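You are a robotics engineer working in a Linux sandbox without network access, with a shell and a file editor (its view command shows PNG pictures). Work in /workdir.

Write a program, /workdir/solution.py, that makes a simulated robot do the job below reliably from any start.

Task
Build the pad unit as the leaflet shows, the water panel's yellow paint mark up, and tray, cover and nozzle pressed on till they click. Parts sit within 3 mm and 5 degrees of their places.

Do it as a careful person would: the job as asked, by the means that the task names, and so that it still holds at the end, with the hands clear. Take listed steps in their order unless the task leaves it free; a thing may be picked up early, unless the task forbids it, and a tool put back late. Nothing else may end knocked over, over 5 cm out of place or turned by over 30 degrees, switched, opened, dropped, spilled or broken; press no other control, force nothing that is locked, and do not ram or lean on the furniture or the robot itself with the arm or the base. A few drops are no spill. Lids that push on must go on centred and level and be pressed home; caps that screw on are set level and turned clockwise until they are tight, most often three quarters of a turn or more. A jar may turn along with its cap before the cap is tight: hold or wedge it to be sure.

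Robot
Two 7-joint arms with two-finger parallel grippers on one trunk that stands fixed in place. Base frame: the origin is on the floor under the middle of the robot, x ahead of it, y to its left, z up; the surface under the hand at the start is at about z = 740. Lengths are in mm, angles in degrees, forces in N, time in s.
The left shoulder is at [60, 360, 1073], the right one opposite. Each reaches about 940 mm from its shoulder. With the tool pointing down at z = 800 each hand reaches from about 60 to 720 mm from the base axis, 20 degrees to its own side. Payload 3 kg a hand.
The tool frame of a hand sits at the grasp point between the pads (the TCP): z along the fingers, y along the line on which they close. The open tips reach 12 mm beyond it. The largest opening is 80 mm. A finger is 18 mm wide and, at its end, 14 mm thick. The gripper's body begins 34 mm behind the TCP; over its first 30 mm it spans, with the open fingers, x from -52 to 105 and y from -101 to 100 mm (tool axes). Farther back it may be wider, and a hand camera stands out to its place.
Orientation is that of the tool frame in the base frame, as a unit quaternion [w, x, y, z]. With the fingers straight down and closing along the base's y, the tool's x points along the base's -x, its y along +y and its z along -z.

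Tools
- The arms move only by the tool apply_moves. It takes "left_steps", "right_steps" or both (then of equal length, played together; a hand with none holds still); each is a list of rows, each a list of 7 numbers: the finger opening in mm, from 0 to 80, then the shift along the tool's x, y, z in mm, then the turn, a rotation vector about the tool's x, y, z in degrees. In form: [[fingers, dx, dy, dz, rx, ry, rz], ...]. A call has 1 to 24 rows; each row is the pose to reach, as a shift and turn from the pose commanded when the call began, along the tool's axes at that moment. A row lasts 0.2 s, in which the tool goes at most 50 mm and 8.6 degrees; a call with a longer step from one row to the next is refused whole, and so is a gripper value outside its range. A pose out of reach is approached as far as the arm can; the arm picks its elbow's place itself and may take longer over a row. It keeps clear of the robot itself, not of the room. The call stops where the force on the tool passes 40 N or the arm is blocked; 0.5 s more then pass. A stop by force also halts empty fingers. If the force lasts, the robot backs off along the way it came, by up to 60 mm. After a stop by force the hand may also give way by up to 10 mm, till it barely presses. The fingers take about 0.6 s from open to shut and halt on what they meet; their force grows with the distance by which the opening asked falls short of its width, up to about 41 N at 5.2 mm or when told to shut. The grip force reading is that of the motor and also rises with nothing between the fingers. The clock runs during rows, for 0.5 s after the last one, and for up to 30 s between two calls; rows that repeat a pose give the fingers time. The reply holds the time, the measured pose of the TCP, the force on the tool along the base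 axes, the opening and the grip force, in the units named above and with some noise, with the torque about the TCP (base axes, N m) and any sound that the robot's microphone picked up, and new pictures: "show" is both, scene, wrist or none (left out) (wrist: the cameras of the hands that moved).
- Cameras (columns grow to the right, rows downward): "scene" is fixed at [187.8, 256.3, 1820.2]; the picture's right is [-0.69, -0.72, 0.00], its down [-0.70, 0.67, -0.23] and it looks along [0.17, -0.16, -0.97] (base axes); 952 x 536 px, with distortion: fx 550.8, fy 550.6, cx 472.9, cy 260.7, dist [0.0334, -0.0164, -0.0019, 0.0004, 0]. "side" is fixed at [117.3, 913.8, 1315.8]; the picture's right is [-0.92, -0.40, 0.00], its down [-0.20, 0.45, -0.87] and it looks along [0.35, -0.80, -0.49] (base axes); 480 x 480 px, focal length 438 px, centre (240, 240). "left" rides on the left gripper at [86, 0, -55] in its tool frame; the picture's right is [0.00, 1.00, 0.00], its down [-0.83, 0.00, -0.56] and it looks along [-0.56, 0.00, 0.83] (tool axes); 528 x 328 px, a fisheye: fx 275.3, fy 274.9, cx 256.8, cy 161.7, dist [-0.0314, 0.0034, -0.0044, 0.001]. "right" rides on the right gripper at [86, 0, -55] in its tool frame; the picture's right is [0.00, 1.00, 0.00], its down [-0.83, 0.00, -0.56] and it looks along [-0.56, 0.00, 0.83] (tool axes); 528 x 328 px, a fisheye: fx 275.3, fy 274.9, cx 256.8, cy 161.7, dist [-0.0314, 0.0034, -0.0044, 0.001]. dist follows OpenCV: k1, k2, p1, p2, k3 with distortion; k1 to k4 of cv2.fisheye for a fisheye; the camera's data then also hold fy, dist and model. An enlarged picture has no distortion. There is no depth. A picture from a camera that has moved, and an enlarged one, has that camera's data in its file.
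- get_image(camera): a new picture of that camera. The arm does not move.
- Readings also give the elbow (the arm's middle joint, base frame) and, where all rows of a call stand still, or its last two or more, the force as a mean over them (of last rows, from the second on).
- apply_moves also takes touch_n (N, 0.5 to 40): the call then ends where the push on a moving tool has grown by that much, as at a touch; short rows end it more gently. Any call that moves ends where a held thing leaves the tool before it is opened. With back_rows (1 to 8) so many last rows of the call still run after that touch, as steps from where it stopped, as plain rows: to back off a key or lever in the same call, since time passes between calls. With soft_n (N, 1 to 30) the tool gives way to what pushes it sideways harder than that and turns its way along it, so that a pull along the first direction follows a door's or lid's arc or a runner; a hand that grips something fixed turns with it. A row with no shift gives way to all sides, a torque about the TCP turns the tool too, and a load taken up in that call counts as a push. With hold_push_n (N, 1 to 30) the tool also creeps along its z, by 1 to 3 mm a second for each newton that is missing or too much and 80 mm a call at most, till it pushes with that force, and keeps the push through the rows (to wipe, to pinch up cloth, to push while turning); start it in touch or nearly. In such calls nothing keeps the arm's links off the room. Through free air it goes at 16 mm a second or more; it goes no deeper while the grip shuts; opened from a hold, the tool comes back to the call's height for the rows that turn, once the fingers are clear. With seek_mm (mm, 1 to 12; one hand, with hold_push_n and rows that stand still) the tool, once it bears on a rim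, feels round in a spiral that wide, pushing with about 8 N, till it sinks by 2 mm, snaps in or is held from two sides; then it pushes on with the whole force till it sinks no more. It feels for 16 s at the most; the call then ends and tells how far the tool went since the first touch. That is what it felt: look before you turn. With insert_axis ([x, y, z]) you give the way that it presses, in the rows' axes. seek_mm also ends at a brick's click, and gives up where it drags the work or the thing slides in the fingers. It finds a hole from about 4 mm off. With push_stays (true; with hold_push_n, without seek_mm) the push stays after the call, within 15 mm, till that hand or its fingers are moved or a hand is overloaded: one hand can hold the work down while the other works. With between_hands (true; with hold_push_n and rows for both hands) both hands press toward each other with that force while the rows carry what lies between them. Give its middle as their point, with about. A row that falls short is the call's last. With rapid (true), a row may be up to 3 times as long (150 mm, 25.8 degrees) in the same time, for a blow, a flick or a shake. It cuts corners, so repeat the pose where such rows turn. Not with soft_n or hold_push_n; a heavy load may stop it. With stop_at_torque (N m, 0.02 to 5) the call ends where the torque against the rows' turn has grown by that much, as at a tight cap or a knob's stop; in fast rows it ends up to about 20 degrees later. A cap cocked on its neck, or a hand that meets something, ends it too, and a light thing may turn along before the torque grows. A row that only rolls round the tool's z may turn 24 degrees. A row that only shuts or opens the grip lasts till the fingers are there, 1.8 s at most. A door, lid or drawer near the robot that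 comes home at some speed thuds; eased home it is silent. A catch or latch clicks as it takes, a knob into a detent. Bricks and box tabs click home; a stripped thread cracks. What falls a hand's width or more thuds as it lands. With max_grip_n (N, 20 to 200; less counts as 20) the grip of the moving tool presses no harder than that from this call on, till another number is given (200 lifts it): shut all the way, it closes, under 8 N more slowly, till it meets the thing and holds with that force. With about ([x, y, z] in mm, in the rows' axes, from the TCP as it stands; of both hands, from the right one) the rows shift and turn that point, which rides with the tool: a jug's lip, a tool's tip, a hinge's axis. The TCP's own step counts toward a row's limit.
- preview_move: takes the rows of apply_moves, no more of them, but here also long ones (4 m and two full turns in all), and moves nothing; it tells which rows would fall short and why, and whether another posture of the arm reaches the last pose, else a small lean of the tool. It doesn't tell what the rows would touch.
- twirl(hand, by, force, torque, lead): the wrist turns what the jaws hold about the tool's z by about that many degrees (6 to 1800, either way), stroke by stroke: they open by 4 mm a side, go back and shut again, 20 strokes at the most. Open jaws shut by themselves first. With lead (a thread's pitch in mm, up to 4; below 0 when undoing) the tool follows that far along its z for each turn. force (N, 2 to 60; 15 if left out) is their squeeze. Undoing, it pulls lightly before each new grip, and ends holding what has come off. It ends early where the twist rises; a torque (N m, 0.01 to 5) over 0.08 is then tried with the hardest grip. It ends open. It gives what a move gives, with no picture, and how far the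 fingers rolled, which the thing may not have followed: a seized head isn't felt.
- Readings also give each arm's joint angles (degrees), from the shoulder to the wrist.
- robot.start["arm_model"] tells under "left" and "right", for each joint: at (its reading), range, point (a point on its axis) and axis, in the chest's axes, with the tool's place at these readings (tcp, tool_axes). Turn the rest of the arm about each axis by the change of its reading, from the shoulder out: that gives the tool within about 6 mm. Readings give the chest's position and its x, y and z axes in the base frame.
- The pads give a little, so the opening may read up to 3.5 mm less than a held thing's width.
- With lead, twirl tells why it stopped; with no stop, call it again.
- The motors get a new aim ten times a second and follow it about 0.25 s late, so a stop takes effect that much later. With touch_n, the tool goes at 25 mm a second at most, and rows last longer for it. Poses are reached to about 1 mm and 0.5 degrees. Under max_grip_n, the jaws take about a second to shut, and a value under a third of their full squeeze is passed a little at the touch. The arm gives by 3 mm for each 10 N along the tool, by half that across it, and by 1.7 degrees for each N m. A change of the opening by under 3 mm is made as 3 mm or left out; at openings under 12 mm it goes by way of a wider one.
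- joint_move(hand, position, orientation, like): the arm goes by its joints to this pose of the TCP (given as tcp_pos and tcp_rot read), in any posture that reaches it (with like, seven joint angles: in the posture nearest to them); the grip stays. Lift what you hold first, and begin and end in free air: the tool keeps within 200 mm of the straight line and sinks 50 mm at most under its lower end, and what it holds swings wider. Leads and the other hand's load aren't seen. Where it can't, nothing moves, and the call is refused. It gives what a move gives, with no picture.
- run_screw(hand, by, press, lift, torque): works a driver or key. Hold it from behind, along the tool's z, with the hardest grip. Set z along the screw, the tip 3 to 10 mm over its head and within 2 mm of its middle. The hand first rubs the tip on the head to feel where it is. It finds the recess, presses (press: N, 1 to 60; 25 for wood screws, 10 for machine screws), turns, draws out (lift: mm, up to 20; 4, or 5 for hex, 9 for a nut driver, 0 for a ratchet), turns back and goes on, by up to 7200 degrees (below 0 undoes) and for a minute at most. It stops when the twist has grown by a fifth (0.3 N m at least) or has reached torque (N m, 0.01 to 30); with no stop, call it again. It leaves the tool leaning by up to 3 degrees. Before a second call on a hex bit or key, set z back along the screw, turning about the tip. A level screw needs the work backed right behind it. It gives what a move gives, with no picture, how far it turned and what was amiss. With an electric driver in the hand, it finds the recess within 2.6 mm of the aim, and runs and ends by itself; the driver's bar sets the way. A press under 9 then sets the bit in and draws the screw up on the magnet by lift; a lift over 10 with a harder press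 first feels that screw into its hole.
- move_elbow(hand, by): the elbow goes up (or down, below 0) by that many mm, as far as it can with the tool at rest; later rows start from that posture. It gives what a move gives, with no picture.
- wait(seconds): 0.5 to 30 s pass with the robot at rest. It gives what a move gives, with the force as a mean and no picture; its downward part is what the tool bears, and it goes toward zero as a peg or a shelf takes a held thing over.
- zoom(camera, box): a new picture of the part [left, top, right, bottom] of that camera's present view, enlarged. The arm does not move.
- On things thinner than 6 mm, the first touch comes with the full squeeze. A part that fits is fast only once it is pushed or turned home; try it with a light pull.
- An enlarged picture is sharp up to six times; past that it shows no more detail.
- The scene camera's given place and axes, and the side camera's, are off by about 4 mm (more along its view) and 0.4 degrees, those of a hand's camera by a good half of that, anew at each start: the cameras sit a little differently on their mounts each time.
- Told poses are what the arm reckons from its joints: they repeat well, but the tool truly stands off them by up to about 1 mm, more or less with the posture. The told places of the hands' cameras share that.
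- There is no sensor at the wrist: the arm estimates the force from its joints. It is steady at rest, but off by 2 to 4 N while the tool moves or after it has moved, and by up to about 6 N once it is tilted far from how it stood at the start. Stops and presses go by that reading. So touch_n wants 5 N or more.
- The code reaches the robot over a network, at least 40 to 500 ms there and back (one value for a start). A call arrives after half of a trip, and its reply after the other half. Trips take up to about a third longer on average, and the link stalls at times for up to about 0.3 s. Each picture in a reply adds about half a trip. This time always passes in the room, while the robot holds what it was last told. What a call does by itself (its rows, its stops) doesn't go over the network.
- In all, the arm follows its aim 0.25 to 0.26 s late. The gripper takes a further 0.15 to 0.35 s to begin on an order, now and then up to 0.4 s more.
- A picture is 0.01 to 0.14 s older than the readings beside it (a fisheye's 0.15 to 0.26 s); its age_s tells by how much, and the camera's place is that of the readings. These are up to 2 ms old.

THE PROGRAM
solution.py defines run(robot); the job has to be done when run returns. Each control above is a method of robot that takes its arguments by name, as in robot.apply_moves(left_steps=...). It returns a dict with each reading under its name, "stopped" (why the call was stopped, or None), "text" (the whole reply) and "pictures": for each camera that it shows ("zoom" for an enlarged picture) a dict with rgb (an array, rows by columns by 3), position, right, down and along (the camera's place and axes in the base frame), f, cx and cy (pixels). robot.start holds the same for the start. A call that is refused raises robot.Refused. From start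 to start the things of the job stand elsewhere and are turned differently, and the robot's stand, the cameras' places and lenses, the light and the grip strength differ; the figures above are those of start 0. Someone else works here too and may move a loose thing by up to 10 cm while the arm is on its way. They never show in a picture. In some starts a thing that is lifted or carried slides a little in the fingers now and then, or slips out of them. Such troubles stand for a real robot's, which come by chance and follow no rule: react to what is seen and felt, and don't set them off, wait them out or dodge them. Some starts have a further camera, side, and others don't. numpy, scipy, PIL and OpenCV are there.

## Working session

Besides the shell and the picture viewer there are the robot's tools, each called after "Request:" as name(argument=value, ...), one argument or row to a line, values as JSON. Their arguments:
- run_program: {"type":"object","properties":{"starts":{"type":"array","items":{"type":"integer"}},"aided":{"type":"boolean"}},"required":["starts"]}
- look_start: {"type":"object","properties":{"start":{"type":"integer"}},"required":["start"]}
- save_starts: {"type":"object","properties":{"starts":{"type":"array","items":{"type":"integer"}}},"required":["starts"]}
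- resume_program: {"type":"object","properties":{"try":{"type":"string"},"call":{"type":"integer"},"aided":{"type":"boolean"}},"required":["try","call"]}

Start 0 reads:
time: 0.0
left_tcp_pos: [472.7, 271.5, 1040.0]
left_tcp_rot: [0.0, -0.001, 1.0, 0.0]
left_wrist_force: [0.0, 0.0, 0.0]
left_moment: [0.0, 0.0, 0.0]
left_width: 79.9
left_grasp_force: 0.0
left_joint angles: [4.8, -19.8, 7.1, 144.3, 2.9, 55.3, 9.9]
left_elbow: [29.0, 352.0, 1398.0]
right_tcp_pos: [542.6, -184.5, 1046.2]
right_tcp_rot: [0.0, 0.0, 1.0, 0.0]
right_wrist_force: [0.0, 0.0, 0.0]
right_moment: [0.0, 0.0, 0.0]
right_width: 79.9
right_grasp_force: 0.1
right_joint angles: [15.0, -4.3, 4.9, 127.4, 0.4, 56.9, 19.6]
right_elbow: [115.2, -338.0, 1394.0]
chest position: [0.1, 0.1, 1073.0]
chest axes: [[1.0, 0.0004, 0.0], [-0.0004, 1.0, 0.0], [0.0, 0.0, 1.0]]
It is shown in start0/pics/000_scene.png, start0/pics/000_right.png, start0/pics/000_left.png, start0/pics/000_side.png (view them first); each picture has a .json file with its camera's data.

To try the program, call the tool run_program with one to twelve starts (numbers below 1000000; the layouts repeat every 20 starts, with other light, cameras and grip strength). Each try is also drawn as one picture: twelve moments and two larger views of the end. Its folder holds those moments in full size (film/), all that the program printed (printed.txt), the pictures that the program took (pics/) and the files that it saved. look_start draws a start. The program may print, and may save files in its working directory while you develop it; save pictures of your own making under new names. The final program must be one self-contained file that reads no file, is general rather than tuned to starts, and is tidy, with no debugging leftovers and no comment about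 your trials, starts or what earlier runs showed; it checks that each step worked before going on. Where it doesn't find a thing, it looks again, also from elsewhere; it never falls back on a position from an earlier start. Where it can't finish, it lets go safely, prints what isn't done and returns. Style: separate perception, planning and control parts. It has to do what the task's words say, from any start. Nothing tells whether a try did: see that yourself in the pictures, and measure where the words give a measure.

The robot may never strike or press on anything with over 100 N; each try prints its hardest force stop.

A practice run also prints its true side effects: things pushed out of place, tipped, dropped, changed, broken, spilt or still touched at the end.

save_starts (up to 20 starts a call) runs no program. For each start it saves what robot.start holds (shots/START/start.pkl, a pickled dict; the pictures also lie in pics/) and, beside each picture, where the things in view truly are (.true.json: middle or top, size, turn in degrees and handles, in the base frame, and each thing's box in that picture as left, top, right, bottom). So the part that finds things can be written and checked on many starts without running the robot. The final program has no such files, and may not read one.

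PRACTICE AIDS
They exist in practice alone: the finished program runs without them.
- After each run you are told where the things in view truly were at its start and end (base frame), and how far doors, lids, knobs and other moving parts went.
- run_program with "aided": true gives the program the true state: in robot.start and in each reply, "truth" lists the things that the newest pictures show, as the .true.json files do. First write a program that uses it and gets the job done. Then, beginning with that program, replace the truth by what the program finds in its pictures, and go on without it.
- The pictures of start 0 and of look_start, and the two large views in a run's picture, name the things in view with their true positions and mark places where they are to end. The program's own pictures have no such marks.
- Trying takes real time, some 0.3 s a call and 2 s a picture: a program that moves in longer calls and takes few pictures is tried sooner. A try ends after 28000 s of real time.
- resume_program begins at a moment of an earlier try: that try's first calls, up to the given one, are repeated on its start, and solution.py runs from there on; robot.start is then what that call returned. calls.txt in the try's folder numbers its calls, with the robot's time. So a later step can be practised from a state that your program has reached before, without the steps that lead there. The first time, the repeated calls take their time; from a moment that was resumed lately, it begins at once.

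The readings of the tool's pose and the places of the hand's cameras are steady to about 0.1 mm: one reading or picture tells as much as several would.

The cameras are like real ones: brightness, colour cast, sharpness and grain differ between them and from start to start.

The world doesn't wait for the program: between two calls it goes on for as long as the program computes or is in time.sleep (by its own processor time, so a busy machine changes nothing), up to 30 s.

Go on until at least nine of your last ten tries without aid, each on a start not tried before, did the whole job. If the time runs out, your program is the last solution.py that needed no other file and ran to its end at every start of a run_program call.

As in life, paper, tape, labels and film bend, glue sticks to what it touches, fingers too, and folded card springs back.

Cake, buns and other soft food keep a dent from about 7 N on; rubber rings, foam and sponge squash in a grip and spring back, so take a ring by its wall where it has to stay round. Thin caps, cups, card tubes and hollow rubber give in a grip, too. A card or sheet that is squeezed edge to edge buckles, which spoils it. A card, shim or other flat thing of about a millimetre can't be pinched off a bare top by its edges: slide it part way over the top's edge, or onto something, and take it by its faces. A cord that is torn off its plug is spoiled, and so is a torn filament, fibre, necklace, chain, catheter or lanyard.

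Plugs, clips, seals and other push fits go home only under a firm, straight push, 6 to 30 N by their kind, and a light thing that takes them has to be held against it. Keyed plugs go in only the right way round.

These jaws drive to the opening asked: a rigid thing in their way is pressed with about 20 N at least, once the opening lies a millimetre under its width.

```bash
cd /workdir; ls -laR . | head -50; cat start0/pics/*.json; nproc; python3 -V; python3 -c "import cv2, scipy, numpy; print(cv2.__version__, scipy.__version__, numpy.__version__)"
```

```text
.:
total 16
drwxr-xr-x  4 agent agent 4096 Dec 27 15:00 .
drwxr-xr-x 22 root  root  4096 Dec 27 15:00 ..
drwxr-xr-x  2 agent agent 4096 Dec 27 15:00 pics
drwxr-xr-x  3 agent agent 4096 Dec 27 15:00 start0

./pics:
total 8
drwxr-xr-x 2 agent agent 4096 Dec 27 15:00 .
drwxr-xr-x 4 agent agent 4096 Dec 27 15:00 ..

./start0:
total 12
drwxr-xr-x 3 agent agent 4096 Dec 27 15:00 .
drwxr-xr-x 4 agent agent 4096 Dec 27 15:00 ..
drwxr-xr-x 2 agent agent 4096 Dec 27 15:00 pics

./start0/pics:
total 1500
drwxr-xr-x 2 agent agent   4096 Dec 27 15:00 .
drwxr-xr-x 3 agent agent   4096 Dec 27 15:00 ..
-rw-r--r-- 1 agent agent    269 Jan  1  1970 000_left.json
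-rw-r--r-- 1 agent agent 249889 Jan  1  1970 000_left.png
-rw-r--r-- 1 agent agent    269 Jan  1  1970 000_right.json
-rw-r--r-- 1 agent agent 261440 Jan  1  1970 000_right.png
-rw-r--r-- 1 agent agent    274 Jan  1  1970 000_scene.json
-rw-r--r-- 1 agent agent 623297 Jan  1  1970 000_scene.png
-rw-r--r-- 1 agent agent    196 Jan  1  1970 000_side.json
-rw-r--r-- 1 agent agent 368192 Jan  1  1970 000_side.png
{"position": [387.0, 271.9, 1095.1], "right": [-0.0012, 1.0, 0.0009], "down": [0.8264, 0.0005, 0.5631], "along": [0.5631, 0.0014, -0.8264], "f": 275.3, "cx": 256.8, "cy": 161.7, "fy": 274.9, "dist": [-0.0314, 0.0034, -0.0044, 0.001], "model": "fisheye", "age_s": 0.211}{"position": [457.6, -184.2, 1101.0], "right": [-0.0012, 1.0, 0.0003], "down": [0.8266, 0.0008, 0.5628], "along": [0.5628, 0.001, -0.8266], "f": 275.3, "cx": 256.8, "cy": 161.7, "fy": 274.9, "dist": [-0.0314, 0.0034, -0.0044, 0.001], "model": "fisheye", "age_s": 0.182}{"position": [187.8, 256.3, 1820.2], "right": [-0.69, -0.7238, 0.0], "down": [-0.7036, 0.6708, -0.2343], "along": [0.1696, -0.1617, -0.9722], "f": 550.8, "cx": 472.9, "cy": 260.7, "fy": 550.6, "dist": [0.0334, -0.0164, -0.0019, 0.0004, 0], "model": "radial", "age_s": 0.038}{"position": [117.3, 913.8, 1315.8], "right": [-0.917, -0.3988, 0.0], "down": [-0.1968, 0.4525, -0.8697], "along": [0.3469, -0.7976, -0.4935], "f": 438.1, "cx": 240.0, "cy": 240.0, "age_s": 0.048}2
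Python 3.13.15
4.12.0 1.16.1 2.3.5
```

View /workdir/start0/pics/000_scene.png

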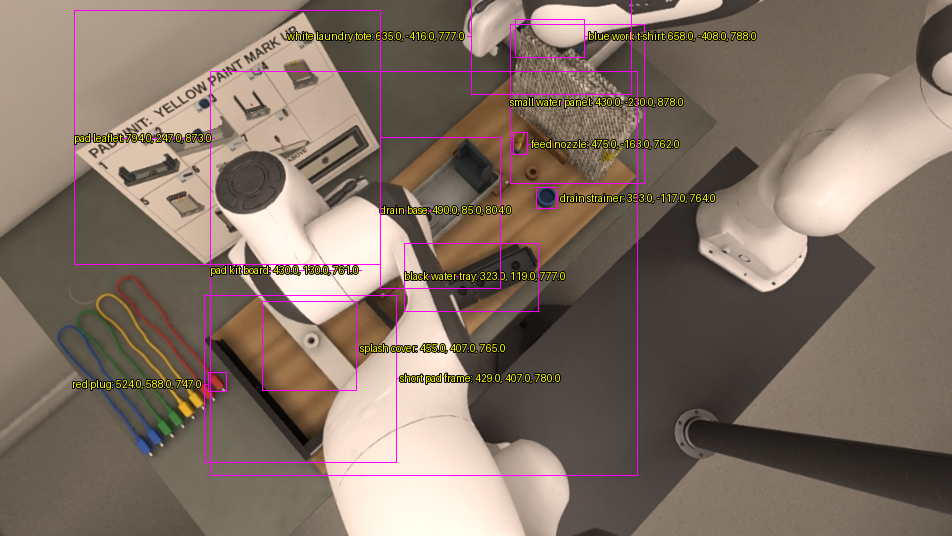

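View /workdir/start0/pics/000_right.png

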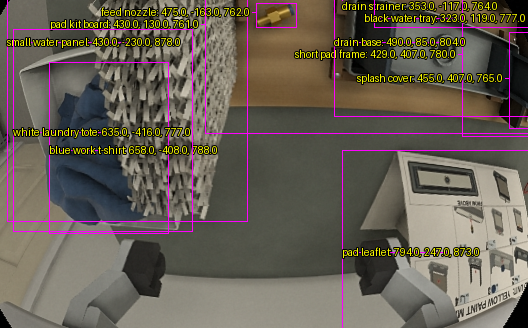

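View /workdir/start0/pics/000_left.png

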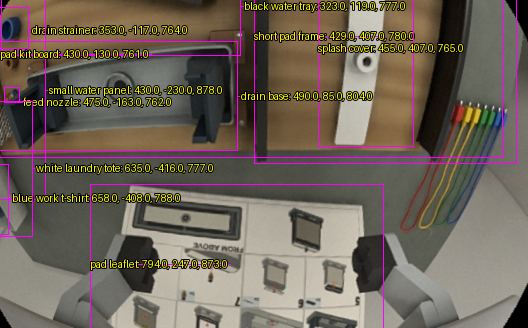

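View /workdir/start0/pics/000_side.png

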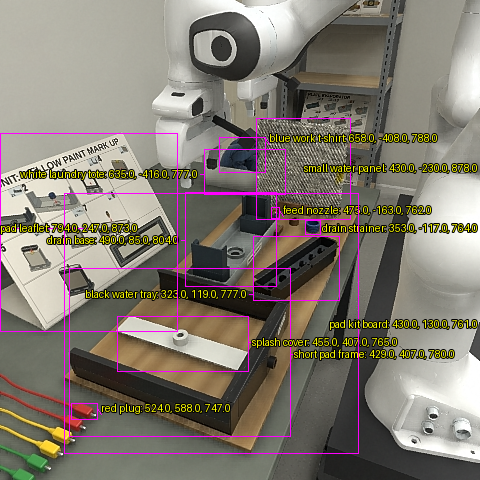

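Request:
save_starts(
  starts=[0,1,2,3,4,5,6,7,8,9,10,11,12,13,14,15,16,17,18,19],
)

```text
shots/0: start.pkl, pics/000_scene.true.json, pics/000_right.true.json, pics/000_left.true.json, pics/000_side.true.json
shots/1: start.pkl, pics/000_scene.true.json, pics/000_right.true.json, pics/000_left.true.json, pics/000_side.true.json
shots/2: start.pkl, pics/000_scene.true.json, pics/000_right.true.json, pics/000_left.true.json, pics/000_side.true.json
shots/3: start.pkl, pics/000_scene.true.json, pics/000_right.true.json, pics/000_left.true.json, pics/000_side.true.json
shots/4: start.pkl, pics/000_scene.true.json, pics/000_right.true.json, pics/000_left.true.json, pics/000_side.true.json
shots/5: start.pkl, pics/000_scene.true.json, pics/000_right.true.json, pics/000_left.true.json, pics/000_side.true.json
shots/6: start.pkl, pics/000_scene.true.json, pics/000_right.true.json, pics/000_left.true.json, pics/000_side.true.json
shots/7: start.pkl, pics/000_scene.true.json, pics/000_right.true.json, pics/000_left.true.json, pics/000_side.true.json
shots/8: start.pkl, pics/000_scene.true.json, pics/000_right.true.json, pics/000_left.true.json, pics/000_side.true.json
shots/9: start.pkl, pics/000_scene.true.json, pics/000_right.true.json, pics/000_left.true.json, pics/000_side.true.json
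shots/10: start.pkl, pics/000_scene.true.json, pics/000_right.true.json, pics/000_left.true.json, pics/000_side.true.json
shots/11: start.pkl, pics/000_scene.true.json, pics/000_right.true.json, pics/000_left.true.json, pics/000_side.true.json
shots/12: start.pkl, pics/000_scene.true.json, pics/000_right.true.json, pics/000_left.true.json, pics/000_side.true.json
shots/13: start.pkl, pics/000_scene.true.json, pics/000_right.true.json, pics/000_left.true.json, pics/000_side.true.json
shots/14: start.pkl, pics/000_scene.true.json, pics/000_right.true.json, pics/000_left.true.json, pics/000_side.true.json
shots/15: start.pkl, pics/000_scene.true.json, pics/000_right.true.json, pics/000_left.true.json, pics/000_side.true.json
shots/16: start.pkl, pics/000_scene.true.json, pics/000_right.true.json, pics/000_left.true.json, pics/000_side.true.json
shots/17: start.pkl, pics/000_scene.true.json, pics/000_right.true.json, pics/000_left.true.json, pics/000_side.true.json
shots/18: start.pkl, pics/000_scene.true.json, pics/000_right.true.json, pics/000_left.true.json, pics/000_side.true.json
shots/19: start.pkl, pics/000_scene.true.json, pics/000_right.true.json, pics/000_left.true.json, pics/000_side.true.json
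```

```bash
cd /workdir; ls shots/0 shots/0/pics; cat shots/0/pics/000_scene.true.json; echo; python3 -c "
import pickle
d=pickle.load(open('shots/0/start.pkl','rb'))
for k,v in d.items():
    if k=='pictures':
        for c,p in v.items(): print(c,{a:(b.shape if hasattr(b,'shape') and a=='rgb' else b) for a,b in p.items()})
    else: print(k,':',v)
"
```

```text
shots/0:
pics
start.pkl

shots/0/pics:
000_left.json
000_left.png
000_left.true.json
000_right.json
000_right.png
000_right.true.json
000_scene.json
000_scene.png
000_scene.true.json
000_side.json
000_side.png
000_side.true.json
{"time_s": 0.0, "things": [{"name": "drain strainer", "centre": [353.0, -117.0, 764.0], "size": [38.0, 38.0, 24.0], "yaw": -45.0, "tilt": 0, "foot_top_z": [752.0, 776.0], "box": [536, 187, 556, 208]}, {"name": "short pad frame", "centre": [429.0, 407.0, 780.0], "size": [272.0, 57.0, 309.0], "yaw": -90.0, "tilt": 90, "foot_top_z": [752.0, 809.0], "box": [204, 295, 396, 462]}, {"name": "small water panel", "centre": [430.0, -230.0, 878.0], "size": [253.0, 41.0, 246.0], "yaw": -30.0, "tilt": 90, "foot_top_z": [752.0, 1005.0], "box": [510, 24, 644, 183]}, {"name": "black water tray", "centre": [323.0, 119.0, 777.0], "size": [264.0, 71.0, 50.0], "yaw": 72.0, "tilt": 0, "foot_top_z": [752.0, 802.0], "box": [404, 243, 538, 311]}, {"name": "splash cover", "centre": [455.0, 407.0, 765.0], "size": [254.0, 46.0, 27.0], "yaw": 0.0, "tilt": 0, "foot_top_z": [752.0, 779.0], "box": [262, 301, 356, 390]}, {"name": "feed nozzle", "centre": [475.0, -163.0, 762.0], "size": [23.0, 20.0, 46.0], "yaw": -156.0, "tilt": 90, "foot_top_z": [752.0, 772.0], "box": [513, 132, 527, 154]}, {"name": "drain base", "centre": [490.0, 85.0, 804.0], "size": [320.0, 100.0, 105.0], "yaw": -90.0, "tilt": 0, "foot_top_z": [752.0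, 857.0], "box": [380, 137, 500, 288]}, {"name": "pad kit board", "centre": [430.0, 130.0, 761.0], "size": [840.0, 340.0, 42.0], "yaw": -90.0, "tilt": 0, "foot_top_z": [740.0, 782.0], "box": [210, 71, 637, 475]}, {"name": "blue work t-shirt", "centre": [658.0, -408.0, 788.0], "corners": [[510.0, -344.0, 751.0], [557.0, -493.0, 746.0], [733.0, -471.0, 805.0], [729.0, -318.0, 747.0]], "top_z": 888.0, "own_corners": [[649.0, -315.0, 749.0], [677.0, -418.0, 746.0], [528.0, -327.0, 756.0], [717.0, -339.0, 745.0]], "lies_open": 0.12, "neck": [626.0, -517.0, 749.0], "box": [515, 19, 584, 57]}, {"name": "white laundry tote", "centre": [635.0, -416.0, 777.0], "size": [290.0, 212.0, 75.0], "yaw": -180.0, "tilt": 0, "foot_top_z": [740.0, 815.0], "box": [471, -20, 631, 94]}, {"name": "pad leaflet", "centre": [794.0, 247.0, 873.0], "size": [420.0, 193.0, 265.0], "yaw": -97.0, "tilt": 0, "foot_top_z": [740.0, 1005.0], "box": [74, 10, 380, 264]}, {"name": "red plug", "centre": [524.0, 588.0, 747.0], "size": [14.0, 14.0, 48.0], "yaw": -90.0, "tilt": 90, "foot_top_z": [740.0, 754.0], "box": [208, 372, 226, 391]}]}
stopped : None
text : time: 0.0
left_tcp_pos: [472.7, 271.5, 1040.0]
left_tcp_rot: [0.0, -0.001, 1.0, 0.0]
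left_wrist_force: [0.0, 0.0, 0.0]
left_moment: [0.0, 0.0, 0.0]
left_width: 79.9
left_grasp_force: 0.0
left_joint angles: [4.8, -19.8, 7.1, 144.3, 2.9, 55.3, 9.9]
left_elbow: [29.0, 352.0, 1398.0]
right_tcp_pos: [542.6, -184.5, 1046.2]
right_tcp_rot: [0.0, 0.0, 1.0, 0.0]
right_wrist_force: [0.0, 0.0, 0.0]
right_moment: [0.0, 0.0, 0.0]
right_width: 79.9
right_grasp_force: 0.1
right_joint angles: [15.0, -4.3, 4.9, 127.4, 0.4, 56.9, 19.6]
right_elbow: [115.2, -338.0, 1394.0]
chest position: [0.1, 0.1, 1073.0]
chest axes: [[1.0, 0.0004, 0.0], [-0.0004, 1.0, 0.0], [0.0, 0.0, 1.0]]
time : 0.0
left_tcp_pos : [472.7, 271.5, 1040.0]
left_tcp_rot : [0.0, -0.001, 1.0, 0.0]
left_wrist_force : [0.0, 0.0, 0.0]
left_moment : [0.0, 0.0, 0.0]
left_width : 79.9
left_grasp_force : 0.0
left_joint angles : [4.8, -19.8, 7.1, 144.3, 2.9, 55.3, 9.9]
left_elbow : [29.0, 352.0, 1398.0]
right_tcp_pos : [542.6, -184.5, 1046.2]
right_tcp_rot : [0.0, 0.0, 1.0, 0.0]
right_wrist_force : [0.0, 0.0, 0.0]
right_moment : [0.0, 0.0, 0.0]
right_width : 79.9
right_grasp_force : 0.1
right_joint angles : [15.0, -4.3, 4.9, 127.4, 0.4, 56.9, 19.6]
right_elbow : [115.2, -338.0, 1394.0]
chest position : [0.1, 0.1, 1073.0]
chest axes : [[1.0, 0.0004, 0.0], [-0.0004, 1.0, 0.0], [0.0, 0.0, 1.0]]
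scene {'position': array([ 187.8,  256.3, 1820.2]), 'right': array([-0.69  , -0.7238,  0.    ]), 'down': array([-0.7036,  0.6708, -0.2343]), 'along': array([ 0.1696, -0.1617, -0.9722]), 'f': 550.8, 'cx': 472.9, 'cy': 260.7, 'fy': 550.6, 'dist': array([ 0.0334, -0.0164, -0.0019,  0.0004,  0.    ]), 'model': 'radial', 'age_s': 0.038, 'rgb': (536, 952, 3)}
right {'position': array([ 457.6, -184.2, 1101. ]), 'right': array([-1.2e-03,  1.0e+00,  3.0e-04]), 'down': array([8.266e-01, 8.000e-04, 5.628e-01]), 'along': array([ 0.5628,  0.001 , -0.8266]), 'f': 275.3, 'cx': 256.8, 'cy': 161.7, 'fy': 274.9, 'dist': array([-0.0314,  0.0034, -0.0044,  0.001 ]), 'model': 'fisheye', 'age_s': 0.182, 'rgb': (328, 528, 3)}
left {'position': array([ 387. ,  271.9, 1095.1]), 'right': array([-1.2e-03,  1.0e+00,  9.0e-04]), 'down': array([8.264e-01, 5.000e-04, 5.631e-01]), 'along': array([ 0.5631,  0.0014, -0.8264]), 'f': 275.3, 'cx': 256.8, 'cy': 161.7, 'fy': 274.9, 'dist': array([-0.0314,  0.0034, -0.0044,  0.001 ]), 'model': 'fisheye', 'age_s': 0.211, 'rgb': (328, 528, 3)}
side {'position': array([ 117.3,  913.8, 1315.8]), 'right': array([-0.917 , -0.3988,  0.    ]), 'down': array([-0.1968,  0.4525, -0.8697]), 'along': array([ 0.3469, -0.7976, -0.4935]), 'f': 438.1, 'cx': 240.0, 'cy': 240.0, 'age_s': 0.048, 'rgb': (480, 480, 3)}
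arm_model : {'left': {'at': [4.81, -19.75, 7.09, 144.34, 2.9, 55.29, 9.86], 'range': [[-164.0, 164.0], [-99.0, 99.0], [-164.0, 164.0], [6.0, 174.0], [-164.0, 164.0], [-33.0, 179.0], [-209.0, 119.0]], 'point': [[60.0, 360.0, 0.0], [60.0, 360.0, 0.0], [-46.4, 369.0, 297.4], [29.5, 352.4, 325.1], [386.1, 286.3, 174.2], [386.1, 286.3, 174.2], [472.8, 271.3, 67.2]], 'axis': [[0.0, 0.0, -1.0], [0.0839, 0.9965, 0.0], [0.3367, -0.0283, -0.9412], [0.199, 0.9791, 0.0417], [-0.8101, 0.1404, 0.5693], [0.1708, 0.9853, 0.0001], [-0.0003, 0.0, 1.0]], 'slides': [False, False, False, False, False, False, False], 'tcp': [472.9, 271.3, -32.8], 'tool_axes': [[-1.0, -0.0005, -0.0003], [-0.0005, 1.0, 0.0], [0.0003, 0.0, -1.0]]}, 'right': {'at': [15.03, -4.3, 4.88, 127.44, 0.41, 56.87, 19.64], 'range': [[-164.0, 164.0], [-99.0, 99.0], [-164.0, 164.0], [6.0, 174.0], [-164.0, 164.0], [-33.0, 179.0], [-209.0, 119.0]], 'point': [[60.0, -360.0, 0.0], [60.0, -360.0, 0.0], [37.1, -366.1, 315.1], [114.5, -338.1, 321.3], [459.5, -214.2, 180.3], [459.5, -214.2, 180.3], [542.3, -184.7, 73.2]], 'axis': [[0.0, 0.0, 1.0], [-0.2593, 0.9658, 0.0], [-0.0723, -0.0194, 0.9972], [-0.3403, 0.9403, -0.0064], [0.7884, 0.2816, -0.547], [-0.3365, 0.9417, -0.0003], [-0.0004, -0.0005, -1.0]], 'slides': [False, False, False, False, False, False, False], 'tcp': [542.3, -184.7, -26.8], 'tool_axes': [[-1.0, -0.0004, 0.0004], [-0.0004, 1.0, -0.0005], [-0.0004, -0.0005, -1.0]]}}
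```

View /workdir/shots/0/pics/000_scene.png

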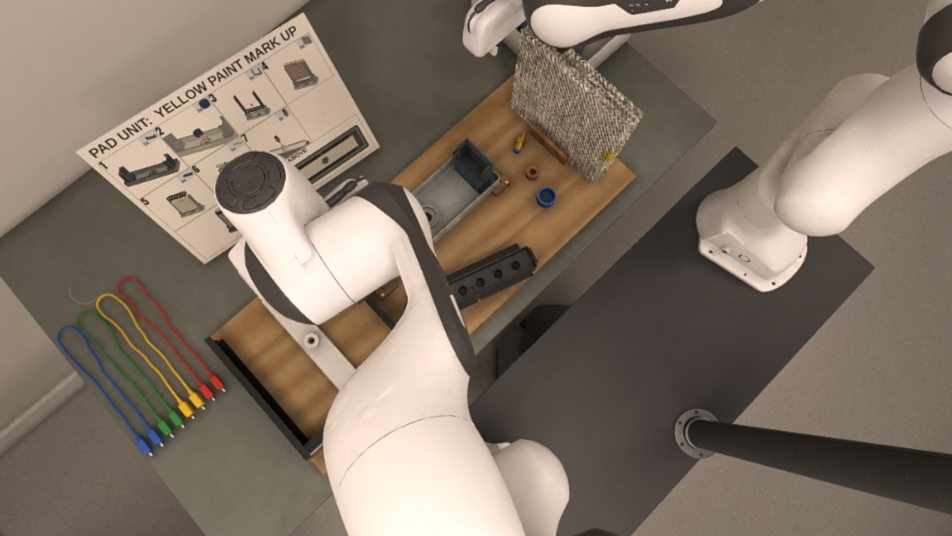

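```bash
cd /workdir; python3 -c "
import json,glob,pickle
for s in range(20):
    T={}
    for f in glob.glob(f'shots/{s}/pics/*.true.json'):
        for t in json.load(open(f))['things']: T[t['name']]=t
    d=pickle.load(open(f'shots/{s}/start.pkl','rb'))
    print('---',s,list(d['pictures']) if 'pictures' in d else [k for k in d if k in ('scene','side','left','right')], d['left_tcp_pos'],d['right_tcp_pos'], d['chest position'], d['pictures']['scene']['position'] if 'pictures' in d else '')
    for n in sorted(T):
        t=T[n]
        print('   ',n,t.get('centre'),t.get('size'),t.get('yaw'),t.get('tilt'),t.get('foot_top_z'),{k:v for k,v in t.items() if k not in ('name','centre','size','yaw','tilt','foot_top_z','box','corners','own_corners')})
"
```

```text
--- 0 ['scene', 'right', 'left', 'side'] [472.7, 271.5, 1040.0] [542.6, -184.5, 1046.2] [0.1, 0.1, 1073.0] [ 187.8  256.3 1820.2]
    black water tray [323.0, 119.0, 777.0] [264.0, 71.0, 50.0] 72.0 0 [752.0, 802.0] {}
    blue work t-shirt [658.0, -408.0, 788.0] None None None None {'top_z': 888.0, 'lies_open': 0.12, 'neck': [626.0, -517.0, 749.0]}
    drain base [490.0, 85.0, 804.0] [320.0, 100.0, 105.0] -90.0 0 [752.0, 857.0] {}
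    drain strainer [353.0, -117.0, 764.0] [38.0, 38.0, 24.0] -45.0 0 [752.0, 776.0] {}
    feed nozzle [475.0, -163.0, 762.0] [23.0, 20.0, 46.0] -156.0 90 [752.0, 772.0] {}
    pad kit board [430.0, 130.0, 761.0] [840.0, 340.0, 42.0] -90.0 0 [740.0, 782.0] {}
    pad leaflet [794.0, 247.0, 873.0] [420.0, 193.0, 265.0] -97.0 0 [740.0, 1005.0] {}
    red plug [524.0, 588.0, 747.0] [14.0, 14.0, 48.0] -90.0 90 [740.0, 754.0] {}
    short pad frame [429.0, 407.0, 780.0] [272.0, 57.0, 309.0] -90.0 90 [752.0, 809.0] {}
    small water panel [430.0, -230.0, 878.0] [253.0, 41.0, 246.0] -30.0 90 [752.0, 1005.0] {}
    splash cover [455.0, 407.0, 765.0] [254.0, 46.0, 27.0] 0.0 0 [752.0, 779.0] {}
    white laundry tote [635.0, -416.0, 777.0] [290.0, 212.0, 75.0] -180.0 0 [740.0, 815.0] {}
--- 1 ['scene', 'right', 'left', 'side'] [512.3, 186.9, 1142.1] [531.5, -298.9, 1059.5] [-0.1, -0.1, 1073.0] [ 130.8  168.3 2196.9]
    black water tray [474.0, -12.0, 777.0] [264.0, 71.0, 50.0] -97.0 0 [752.0, 802.0] {}
    blue work t-shirt [758.0, -458.0, 788.0] None None None None {'top_z': 888.0, 'lies_open': 0.12, 'neck': [725.0, -567.0, 749.0]}
    drain base [590.0, 35.0, 804.0] [320.0, 100.0, 105.0] -90.0 0 [752.0, 857.0] {}
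    drain strainer [398.0, -201.0, 764.0] [38.0, 38.0, 24.0] -165.0 0 [752.0, 776.0] {}
    feed nozzle [471.0, -180.0, 762.0] [23.0, 20.0, 46.0] -66.0 90 [752.0, 772.0] {}
    pad kit board [530.0, 80.0, 761.0] [840.0, 340.0, 42.0] -90.0 0 [740.0, 782.0] {}
    short pad frame [529.0, 357.0, 780.0] [272.0, 57.0, 309.0] -90.0 90 [752.0, 809.0] {}
    small water panel [530.0, -280.0, 878.0] [253.0, 41.0, 246.0] -35.0 90 [752.0, 1005.0] {}
    splash cover [555.0, 357.0, 765.0] [254.0, 46.0, 27.0] 0.0 0 [752.0, 779.0] {}
    white laundry tote [735.0, -466.0, 777.0] [290.0, 212.0, 75.0] -180.0 0 [740.0, 815.0] {}
--- 2 ['scene', 'right', 'left', 'side'] [585.1, 27.8, 1123.7] [508.1, -440.2, 1098.1] [-0.2, 0.1, 1073.1] [ 209.3  124.7 2180.7]
    black water tray [448.0, -145.0, 777.0] [264.0, 71.0, 50.0] -85.0 0 [752.0, 802.0] {}
    drain base [640.0, -115.0, 804.0] [320.0, 100.0, 105.0] -90.0 0 [752.0, 857.0] {}
    drain strainer [486.0, -315.0, 764.0] [38.0, 38.0, 24.0] 78.0 0 [752.0, 776.0] {}
    feed nozzle [565.0, -12.0, 762.0] [23.0, 20.0, 46.0] 179.0 90 [752.0, 772.0] {}
    pad kit board [580.0, -70.0, 761.0] [840.0, 340.0, 42.0] -90.0 0 [740.0, 782.0] {}
    pad leaflet [916.0, 32.0, 873.0] [420.0, 193.0, 265.0] -81.0 0 [740.0, 1005.0] {}
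    short pad frame [579.0, 207.0, 780.0] [272.0, 57.0, 309.0] -90.0 90 [752.0, 809.0] {}
    small water panel [580.0, -430.0, 878.0] [253.0, 41.0, 246.0] -37.0 90 [752.0, 1005.0] {}
    splash cover [605.0, 207.0, 765.0] [254.0, 46.0, 27.0] 0.0 0 [752.0, 779.0] {}
--- 3 ['scene', 'right', 'left', 'side'] [579.5, 232.2, 1123.1] [531.0, -319.0, 1144.9] [-0.0, 0.1, 1073.1] [ 467.6  347.7 2224. ]
    black water tray [430.0, 35.0, 777.0] [264.0, 71.0, 50.0] -90.0 0 [752.0, 802.0] {}
    blue work t-shirt [758.0, -458.0, 788.0] None None None None {'top_z': 888.0, 'lies_open': 0.12, 'neck': [725.0, -567.0, 749.0]}
    drain base [590.0, 35.0, 804.0] [320.0, 100.0, 105.0] -90.0 0 [752.0, 857.0] {}
    drain strainer [491.0, -212.0, 764.0] [38.0, 38.0, 24.0] -103.0 0 [752.0, 776.0] {}
    feed nozzle [513.0, -92.0, 762.0] [23.0, 20.0, 46.0] -69.0 90 [752.0, 772.0] {}
    pad kit board [530.0, 80.0, 761.0] [840.0, 340.0, 42.0] -90.0 0 [740.0, 782.0] {}
    pad leaflet [861.0, 260.0, 873.0] [420.0, 193.0, 265.0] -80.0 0 [740.0, 1005.0] {}
    short pad frame [529.0, 357.0, 780.0] [272.0, 57.0, 309.0] -90.0 90 [752.0, 809.0] {}
    small water panel [530.0, -280.0, 878.0] [253.0, 41.0, 246.0] -32.0 90 [752.0, 1005.0] {}
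    splash cover [555.0, 357.0, 765.0] [254.0, 46.0, 27.0] 0.0 0 [752.0, 779.0] {}
--- 4 ['scene', 'right', 'left', 'side'] [332.2, 49.1, 1117.9] [437.9, -468.1, 1097.7] [-0.0, -0.1, 1073.0] [ 187.6  101.7 1832.1]
    black water tray [378.0, -150.0, 777.0] [264.0, 71.0, 50.0] 97.0 0 [752.0, 802.0] {}
    blue work t-shirt [708.0, -608.0, 788.0] None None None None {'top_z': 888.0, 'lies_open': 0.12, 'neck': [676.0, -717.0, 749.0]}
    drain base [540.0, -115.0, 804.0] [320.0, 100.0, 105.0] -90.0 0 [752.0, 857.0] {}
    drain strainer [528.0, -350.0, 764.0] [38.0, 38.0, 24.0] 52.0 0 [752.0, 776.0] {}
    feed nozzle [466.0, -132.0, 762.0] [23.0, 20.0, 46.0] 87.0 90 [752.0, 772.0] {}
    pad kit board [480.0, -70.0, 761.0] [840.0, 340.0, 42.0] -90.0 0 [740.0, 782.0] {}
    short pad frame [479.0, 207.0, 780.0] [272.0, 57.0, 309.0] -90.0 90 [752.0, 809.0] {}
    small water panel [480.0, -430.0, 878.0] [253.0, 41.0, 246.0] -28.0 90 [752.0, 1005.0] {}
    splash cover [505.0, 207.0, 765.0] [254.0, 46.0, 27.0] 0.0 0 [752.0, 779.0] {}
    white laundry tote [685.0, -616.0, 777.0] [290.0, 212.0, 75.0] -180.0 0 [740.0, 815.0] {}
--- 5 ['scene', 'right', 'left', 'side'] [676.3, 178.5, 1054.6] [527.7, -248.7, 1110.8] [0.0, 0.0, 1073.0] [ 538.8  166.8 1844.4]
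    black water tray [349.0, -38.0, 777.0] [264.0, 71.0, 50.0] 102.0 0 [752.0, 802.0] {}
    drain base [540.0, -15.0, 804.0] [320.0, 100.0, 105.0] -90.0 0 [752.0, 857.0] {}
    drain strainer [414.0, -208.0, 764.0] [38.0, 38.0, 24.0] 7.0 0 [752.0, 776.0] {}
    feed nozzle [368.0, -265.0, 762.0] [23.0, 20.0, 46.0] -73.0 90 [752.0, 772.0] {}
    pad kit board [480.0, 30.0, 761.0] [840.0, 340.0, 42.0] -90.0 0 [740.0, 782.0] {}
    pad leaflet [832.0, 147.0, 873.0] [420.0, 193.0, 265.0] -99.0 0 [740.0, 1005.0] {}
    red plug [574.0, 488.0, 747.0] [14.0, 14.0, 48.0] -90.0 90 [740.0, 754.0] {}
    short pad frame [479.0, 307.0, 780.0] [272.0, 57.0, 309.0] -90.0 90 [752.0, 809.0] {}
    small water panel [480.0, -330.0, 878.0] [253.0, 41.0, 246.0] -64.0 90 [752.0, 1005.0] {}
    splash cover [505.0, 307.0, 765.0] [254.0, 46.0, 27.0] 0.0 0 [752.0, 779.0] {}
--- 6 ['scene', 'right', 'left', 'side'] [511.4, 148.6, 1118.8] [568.2, -272.5, 1087.2] [0.0, -0.0, 1072.9] [ 479.5  129.7 2203.5]
    black water tray [330.0, 35.0, 777.0] [264.0, 71.0, 50.0] -90.0 0 [752.0, 802.0] {}
    blue work t-shirt [658.0, -458.0, 788.0] None None None None {'top_z': 888.0, 'lies_open': 0.12, 'neck': [625.0, -567.0, 749.0]}
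    drain base [490.0, 35.0, 804.0] [320.0, 100.0, 105.0] -90.0 0 [752.0, 857.0] {}
    drain strainer [298.0, -209.0, 764.0] [38.0, 38.0, 24.0] -23.0 0 [752.0, 776.0] {}
    feed nozzle [393.0, -139.0, 762.0] [23.0, 20.0, 46.0] 38.0 90 [752.0, 772.0] {}
    pad kit board [430.0, 80.0, 761.0] [840.0, 340.0, 42.0] -90.0 0 [740.0, 782.0] {}
    pad leaflet [725.0, 214.0, 873.0] [420.0, 193.0, 265.0] -93.0 0 [740.0, 1005.0] {}
    short pad frame [429.0, 357.0, 780.0] [272.0, 57.0, 309.0] -90.0 90 [752.0, 809.0] {}
    small water panel [430.0, -280.0, 878.0] [253.0, 41.0, 246.0] -40.0 90 [752.0, 1005.0] {}
    splash cover [455.0, 357.0, 765.0] [254.0, 46.0, 27.0] 0.0 0 [752.0, 779.0] {}
    white laundry tote [635.0, -466.0, 777.0] [290.0, 212.0, 75.0] -180.0 0 [740.0, 815.0] {}
--- 7 ['scene', 'right', 'left', 'side'] [406.2, 55.0, 1074.2] [495.7, -405.8, 1148.7] [-0.1, 0.0, 1073.1] [ 144.5   90.9 2151.2]
    black water tray [430.0, -65.0, 777.0] [264.0, 71.0, 50.0] -90.0 0 [752.0, 802.0] {}
    drain base [590.0, -65.0, 804.0] [320.0, 100.0, 105.0] -90.0 0 [752.0, 857.0] {}
    drain strainer [464.0, -275.0, 764.0] [38.0, 38.0, 24.0] -105.0 0 [752.0, 776.0] {}
    feed nozzle [560.0, -312.0, 762.0] [23.0, 20.0, 46.0] -16.0 90 [752.0, 772.0] {}
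    pad kit board [530.0, -20.0, 761.0] [840.0, 340.0, 42.0] -90.0 0 [740.0, 782.0] {}
    short pad frame [529.0, 257.0, 780.0] [272.0, 57.0, 309.0] -90.0 90 [752.0, 809.0] {}
    small water panel [530.0, -380.0, 878.0] [253.0, 41.0, 246.0] -31.0 90 [752.0, 1005.0] {}
    splash cover [555.0, 257.0, 765.0] [254.0, 46.0, 27.0] 0.0 0 [752.0, 779.0] {}
--- 8 ['scene', 'right', 'left', 'side'] [584.6, 116.1, 1114.7] [455.7, -263.4, 1102.7] [-0.1, -0.0, 1073.1] [ 893.8  328.2 2109.6]
    black water tray [430.0, -65.0, 777.0] [264.0, 71.0, 50.0] -90.0 0 [752.0, 802.0] {}
    drain base [590.0, -65.0, 804.0] [320.0, 100.0, 105.0] -90.0 0 [752.0, 857.0] {}
    drain strainer [564.0, -323.0, 764.0] [38.0, 38.0, 24.0] 104.0 0 [752.0, 776.0] {}
    feed nozzle [473.0, -232.0, 762.0] [23.0, 20.0, 46.0] 66.0 90 [752.0, 772.0] {}
    pad kit board [530.0, -20.0, 761.0] [840.0, 340.0, 42.0] -90.0 0 [740.0, 782.0] {}
    pad leaflet [841.0, 179.0, 873.0] [420.0, 193.0, 265.0] -97.0 0 [740.0, 1005.0] {}
    short pad frame [529.0, 257.0, 780.0] [272.0, 57.0, 309.0] -90.0 90 [752.0, 809.0] {}
    small water panel [530.0, -380.0, 878.0] [253.0, 41.0, 246.0] -34.0 90 [752.0, 1005.0] {}
    splash cover [555.0, 257.0, 765.0] [254.0, 46.0, 27.0] 0.0 0 [752.0, 779.0] {}
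--- 9 ['scene', 'right', 'left', 'side'] [534.1, -2.1, 1126.7] [453.1, -363.9, 1040.0] [-0.2, 0.1, 1073.2] [ 653.4  -98.3 2205.7]
    black water tray [370.0, -82.0, 777.0] [264.0, 71.0, 50.0] 95.0 0 [752.0, 802.0] {}
    blue work t-shirt [658.0, -608.0, 788.0] None None None None {'top_z': 888.0, 'lies_open': 0.12, 'neck': [626.0, -717.0, 749.0]}
    drain base [490.0, -115.0, 804.0] [320.0, 100.0, 105.0] -90.0 0 [752.0, 857.0] {}
    drain strainer [468.0, -330.0, 764.0] [38.0, 38.0, 24.0] -101.0 0 [752.0, 776.0] {}
    feed nozzle [316.0, -275.0, 762.0] [23.0, 20.0, 46.0] 12.0 90 [752.0, 772.0] {}
    pad kit board [430.0, -70.0, 761.0] [840.0, 340.0, 42.0] -90.0 0 [740.0, 782.0] {}
    pad leaflet [800.0, 21.0, 873.0] [420.0, 193.0, 265.0] -101.0 0 [740.0, 1005.0] {}
    short pad frame [429.0, 207.0, 780.0] [272.0, 57.0, 309.0] -90.0 90 [752.0, 809.0] {}
    small water panel [430.0, -430.0, 878.0] [253.0, 41.0, 246.0] -29.0 90 [752.0, 1005.0] {}
    splash cover [455.0, 207.0, 765.0] [254.0, 46.0, 27.0] 0.0 0 [752.0, 779.0] {}
    white laundry tote [635.0, -616.0, 777.0] [290.0, 212.0, 75.0] -180.0 0 [740.0, 815.0] {}
--- 10 ['scene', 'right', 'left', 'side'] [556.2, 137.0, 1066.3] [521.7, -228.4, 1042.2] [0.0, 0.1, 1073.1] [ 288.   189.4 1855.3]
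    black water tray [480.0, -15.0, 777.0] [264.0, 71.0, 50.0] -90.0 0 [752.0, 802.0] {}
    drain base [640.0, -15.0, 804.0] [320.0, 100.0, 105.0] -90.0 0 [752.0, 857.0] {}
    drain strainer [514.0, -214.0, 764.0] [38.0, 38.0, 24.0] 37.0 0 [752.0, 776.0] {}
    feed nozzle [600.0, -259.0, 762.0] [23.0, 20.0, 46.0] -70.0 90 [752.0, 772.0] {}
    pad kit board [580.0, 30.0, 761.0] [840.0, 340.0, 42.0] -90.0 0 [740.0, 782.0] {}
    short pad frame [579.0, 307.0, 780.0] [272.0, 57.0, 309.0] -90.0 90 [752.0, 809.0] {}
    small water panel [580.0, -330.0, 878.0] [253.0, 41.0, 246.0] -32.0 90 [752.0, 1005.0] {}
    splash cover [605.0, 307.0, 765.0] [254.0, 46.0, 27.0] 0.0 0 [752.0, 779.0] {}
--- 11 ['scene', 'right', 'left', 'side'] [646.6, 125.4, 1106.3] [513.8, -370.4, 1099.8] [0.0, -0.2, 1073.0] [ 409.5  163.8 2239.4]
    black water tray [330.0, -15.0, 777.0] [264.0, 71.0, 50.0] -90.0 0 [752.0, 802.0] {}
    blue work t-shirt [658.0, -508.0, 788.0] None None None None {'top_z': 888.0, 'lies_open': 0.12, 'neck': [625.0, -617.0, 749.0]}
    drain base [490.0, -15.0, 804.0] [320.0, 100.0, 105.0] -90.0 0 [752.0, 857.0] {}
    drain strainer [349.0, -269.0, 764.0] [38.0, 38.0, 24.0] 159.0 0 [752.0, 776.0] {}
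    feed nozzle [374.0, -218.0, 762.0] [23.0, 20.0, 46.0] 16.0 90 [752.0, 772.0] {}
    pad kit board [430.0, 30.0, 761.0] [840.0, 340.0, 42.0] -90.0 0 [740.0, 782.0] {}
    pad leaflet [781.0, 225.0, 873.0] [420.0, 193.0, 265.0] -93.0 0 [740.0, 1005.0] {}
    short pad frame [429.0, 307.0, 780.0] [272.0, 57.0, 309.0] -90.0 90 [752.0, 809.0] {}
    small water panel [430.0, -330.0, 878.0] [253.0, 41.0, 246.0] -41.0 90 [752.0, 1005.0] {}
    splash cover [455.0, 307.0, 765.0] [254.0, 46.0, 27.0] 0.0 0 [752.0, 779.0] {}
    white laundry tote [635.0, -516.0, 777.0] [290.0, 212.0, 75.0] -180.0 0 [740.0, 815.0] {}
--- 12 ['scene', 'right', 'left', 'side'] [543.4, 94.1, 1107.9] [495.9, -457.7, 1056.0] [-0.0, -0.0, 1072.9] [ 493.   125.4 1887.6]
    black water tray [330.0, -65.0, 777.0] [264.0, 71.0, 50.0] -90.0 0 [752.0, 802.0] {}
    blue work t-shirt [658.0, -558.0, 788.0] None None None None {'top_z': 888.0, 'lies_open': 0.12, 'neck': [626.0, -667.0, 749.0]}
    drain base [490.0, -65.0, 804.0] [320.0, 100.0, 105.0] -90.0 0 [752.0, 857.0] {}
    drain strainer [308.0, -264.0, 764.0] [38.0, 38.0, 24.0] 61.0 0 [752.0, 776.0] {}
    feed nozzle [462.0, -297.0, 762.0] [23.0, 20.0, 46.0] 7.0 90 [752.0, 772.0] {}
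    pad kit board [430.0, -20.0, 761.0] [840.0, 340.0, 42.0] -90.0 0 [740.0, 782.0] {}
    pad leaflet [803.0, 135.0, 873.0] [420.0, 193.0, 265.0] -96.0 0 [740.0, 1005.0] {}
    short pad frame [429.0, 257.0, 780.0] [272.0, 57.0, 309.0] -90.0 90 [752.0, 809.0] {}
    small water panel [430.0, -380.0, 878.0] [253.0, 41.0, 246.0] -33.0 90 [752.0, 1005.0] {}
    splash cover [455.0, 257.0, 765.0] [254.0, 46.0, 27.0] 0.0 0 [752.0, 779.0] {}
    white laundry tote [635.0, -566.0, 777.0] [290.0, 212.0, 75.0] -180.0 0 [740.0, 815.0] {}
--- 13 ['scene', 'right', 'left', 'side'] [558.6, 154.5, 1121.0] [480.7, -369.9, 1066.7] [0.1, 0.1, 1073.0] [ 132.2  -93.4 1848.4]
    black water tray [326.0, -59.0, 777.0] [264.0, 71.0, 50.0] -71.0 0 [752.0, 802.0] {}
    blue work t-shirt [658.0, -508.0, 788.0] None None None None {'top_z': 888.0, 'lies_open': 0.12, 'neck': [625.0, -617.0, 749.0]}
    drain base [490.0, -15.0, 804.0] [320.0, 100.0, 105.0] -90.0 0 [752.0, 857.0] {}
    drain strainer [321.0, -253.0, 764.0] [38.0, 38.0, 24.0] 105.0 0 [752.0, 776.0] {}
    feed nozzle [460.0, -272.0, 762.0] [23.0, 20.0, 46.0] 175.0 90 [752.0, 772.0] {}
    pad kit board [430.0, 30.0, 761.0] [840.0, 340.0, 42.0] -90.0 0 [740.0, 782.0] {}
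    pad leaflet [788.0, 200.0, 873.0] [420.0, 193.0, 265.0] -79.0 0 [740.0, 1005.0] {}
    short pad frame [429.0, 307.0, 780.0] [272.0, 57.0, 309.0] -90.0 90 [752.0, 809.0] {}
    small water panel [430.0, -330.0, 878.0] [253.0, 41.0, 246.0] -36.0 90 [752.0, 1005.0] {}
    splash cover [455.0, 307.0, 765.0] [254.0, 46.0, 27.0] 0.0 0 [752.0, 779.0] {}
    white laundry tote [635.0, -516.0, 777.0] [290.0, 212.0, 75.0] -180.0 0 [740.0, 815.0] {}
--- 14 ['scene', 'right', 'left', 'side'] [580.1, 192.3, 1107.6] [457.0, -257.0, 1128.3] [-0.0, 0.0, 1073.0] [ 212.2  113.2 2178. ]
    black water tray [414.0, -68.0, 777.0] [264.0, 71.0, 50.0] -85.0 0 [752.0, 802.0] {}
    drain base [590.0, -15.0, 804.0] [320.0, 100.0, 105.0] -90.0 0 [752.0, 857.0] {}
    drain strainer [501.0, -175.0, 764.0] [38.0, 38.0, 24.0] 177.0 0 [752.0, 776.0] {}
    feed nozzle [574.0, -202.0, 762.0] [23.0, 20.0, 46.0] -98.0 90 [752.0, 772.0] {}
    pad kit board [530.0, 30.0, 761.0] [840.0, 340.0, 42.0] -90.0 0 [740.0, 782.0] {}
    pad leaflet [909.0, 163.0, 873.0] [420.0, 193.0, 265.0] -95.0 0 [740.0, 1005.0] {}
    short pad frame [529.0, 307.0, 780.0] [272.0, 57.0, 309.0] -90.0 90 [752.0, 809.0] {}
    small water panel [530.0, -330.0, 878.0] [253.0, 41.0, 246.0] -33.0 90 [752.0, 1005.0] {}
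    splash cover [555.0, 307.0, 765.0] [254.0, 46.0, 27.0] 0.0 0 [752.0, 779.0] {}
--- 15 ['scene', 'right', 'left', 'side'] [551.9, 109.4, 1051.7] [536.1, -415.7, 1078.6] [-0.1, 0.1, 1073.0] [  -8.2 -150.5 2121. ]
    black water tray [430.0, -65.0, 777.0] [264.0, 71.0, 50.0] -90.0 0 [752.0, 802.0] {}
    blue work t-shirt [758.0, -558.0, 788.0] None None None None {'top_z': 888.0, 'lies_open': 0.12, 'neck': [726.0, -667.0, 749.0]}
    drain base [590.0, -65.0, 804.0] [320.0, 100.0, 105.0] -90.0 0 [752.0, 857.0] {}
    drain strainer [408.0, -252.0, 764.0] [38.0, 38.0, 24.0] -25.0 0 [752.0, 776.0] {}
    feed nozzle [580.0, -328.0, 762.0] [23.0, 20.0, 46.0] -147.0 90 [752.0, 772.0] {}
    pad kit board [530.0, -20.0, 761.0] [840.0, 340.0, 42.0] -90.0 0 [740.0, 782.0] {}
    pad leaflet [900.0, 159.0, 873.0] [420.0, 193.0, 265.0] -84.0 0 [740.0, 1005.0] {}
    short pad frame [529.0, 257.0, 780.0] [272.0, 57.0, 309.0] -90.0 90 [752.0, 809.0] {}
    small water panel [530.0, -380.0, 878.0] [253.0, 41.0, 246.0] -32.0 90 [752.0, 1005.0] {}
    splash cover [555.0, 257.0, 765.0] [254.0, 46.0, 27.0] 0.0 0 [752.0, 779.0] {}
    white laundry tote [735.0, -566.0, 777.0] [290.0, 212.0, 75.0] -180.0 0 [740.0, 815.0] {}
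--- 16 ['scene', 'right', 'left', 'side'] [534.0, 328.0, 1139.0] [633.3, -265.5, 1058.4] [0.0, 0.2, 1073.0] [ 162.3   76.2 1850.6]
    black water tray [330.0, 85.0, 777.0] [264.0, 71.0, 50.0] -90.0 0 [752.0, 802.0] {}
    blue work t-shirt [658.0, -408.0, 788.0] None None None None {'top_z': 888.0, 'lies_open': 0.12, 'neck': [625.0, -517.0, 749.0]}
    drain base [490.0, 85.0, 804.0] [320.0, 100.0, 105.0] -90.0 0 [752.0, 857.0] {}
    drain strainer [364.0, -120.0, 764.0] [38.0, 38.0, 24.0] 161.0 0 [752.0, 776.0] {}
    feed nozzle [457.0, -181.0, 762.0] [23.0, 20.0, 46.0] 69.0 90 [752.0, 772.0] {}
    pad leaflet [767.0, 297.0, 873.0] [420.0, 193.0, 265.0] -99.0 0 [740.0, 1005.0] {}
    short pad frame [429.0, 407.0, 780.0] [272.0, 57.0, 309.0] -90.0 90 [752.0, 809.0] {}
    small water panel [430.0, -230.0, 878.0] [253.0, 41.0, 246.0] -32.0 90 [752.0, 1005.0] {}
    splash cover [455.0, 407.0, 765.0] [254.0, 46.0, 27.0] 0.0 0 [752.0, 779.0] {}
    white laundry tote [635.0, -416.0, 777.0] [290.0, 212.0, 75.0] -180.0 0 [740.0, 815.0] {}
--- 17 ['scene', 'right', 'left', 'side'] [617.3, 41.8, 1102.9] [426.6, -347.9, 1090.4] [0.1, 0.0, 1073.0] [ 856.5   88.3 1813.2]
    black water tray [475.0, -92.0, 777.0] [264.0, 71.0, 50.0] -122.0 0 [752.0, 802.0] {}
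    drain base [640.0, -115.0, 804.0] [320.0, 100.0, 105.0] -90.0 0 [752.0, 857.0] {}
    drain strainer [496.0, -321.0, 764.0] [38.0, 38.0, 24.0] -108.0 0 [752.0, 776.0] {}
    feed nozzle [617.0, -379.0, 762.0] [23.0, 20.0, 46.0] -120.0 90 [752.0, 772.0] {}
    pad kit board [580.0, -70.0, 761.0] [840.0, 340.0, 42.0] -90.0 0 [740.0, 782.0] {}
    pad leaflet [901.0, 147.0, 873.0] [420.0, 193.0, 265.0] -89.0 0 [740.0, 1005.0] {}
    short pad frame [579.0, 207.0, 780.0] [272.0, 57.0, 309.0] -90.0 90 [752.0, 809.0] {}
    small water panel [580.0, -430.0, 878.0] [253.0, 41.0, 246.0] -32.0 90 [752.0, 1005.0] {}
    splash cover [605.0, 207.0, 765.0] [254.0, 46.0, 27.0] 0.0 0 [752.0, 779.0] {}
--- 18 ['scene', 'right', 'left', 'side'] [553.5, 210.0, 1065.4] [557.2, -191.6, 1088.5] [0.0, 0.2, 1073.0] [ 286.9 -220.8 1841.1]
    black water tray [430.0, 35.0, 777.0] [264.0, 71.0, 50.0] -90.0 0 [752.0, 802.0] {}
    drain base [590.0, 35.0, 804.0] [320.0, 100.0, 105.0] -90.0 0 [752.0, 857.0] {}
    drain strainer [484.0, -157.0, 764.0] [38.0, 38.0, 24.0] -58.0 0 [752.0, 776.0] {}
    feed nozzle [494.0, 8.0, 762.0] [23.0, 20.0, 46.0] -71.0 90 [752.0, 772.0] {}
    pad kit board [530.0, 80.0, 761.0] [840.0, 340.0, 42.0] -90.0 0 [740.0, 782.0] {}
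    pad leaflet [887.0, 174.0, 873.0] [420.0, 193.0, 265.0] -73.0 0 [740.0, 1005.0] {}
    short pad frame [529.0, 357.0, 780.0] [272.0, 57.0, 309.0] -90.0 90 [752.0, 809.0] {}
    small water panel [530.0, -280.0, 878.0] [253.0, 41.0, 246.0] -31.0 90 [752.0, 1005.0] {}
    splash cover [555.0, 357.0, 765.0] [254.0, 46.0, 27.0] 0.0 0 [752.0, 779.0] {}
--- 19 ['scene', 'right', 'left', 'side'] [580.8, 222.9, 1130.4] [506.0, -319.4, 1075.3] [-0.1, 0.0, 1073.1] [ 320.   -24.5 1849.7]
    black water tray [306.0, 0.0, 777.0] [264.0, 71.0, 50.0] -68.0 0 [752.0, 802.0] {}
    blue work t-shirt [658.0, -508.0, 788.0] None None None None {'top_z': 888.0, 'lies_open': 0.12, 'neck': [626.0, -617.0, 749.0]}
    drain base [490.0, -15.0, 804.0] [320.0, 100.0, 105.0] -90.0 0 [752.0, 857.0] {}
    drain strainer [359.0, -186.0, 764.0] [38.0, 38.0, 24.0] 89.0 0 [752.0, 776.0] {}
    feed nozzle [311.0, -198.0, 762.0] [23.0, 20.0, 46.0] 95.0 90 [752.0, 772.0] {}
    pad leaflet [808.0, 156.0, 873.0] [420.0, 193.0, 265.0] -97.0 0 [740.0, 1005.0] {}
    short pad frame [429.0, 307.0, 780.0] [272.0, 57.0, 309.0] -90.0 90 [752.0, 809.0] {}
    small water panel [430.0, -330.0, 878.0] [253.0, 41.0, 246.0] -59.0 90 [752.0, 1005.0] {}
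    splash cover [455.0, 307.0, 765.0] [254.0, 46.0, 27.0] 0.0 0 [752.0, 779.0] {}
    white laundry tote [635.0, -516.0, 777.0] [290.0, 212.0, 75.0] -180.0 0 [740.0, 815.0] {}
```

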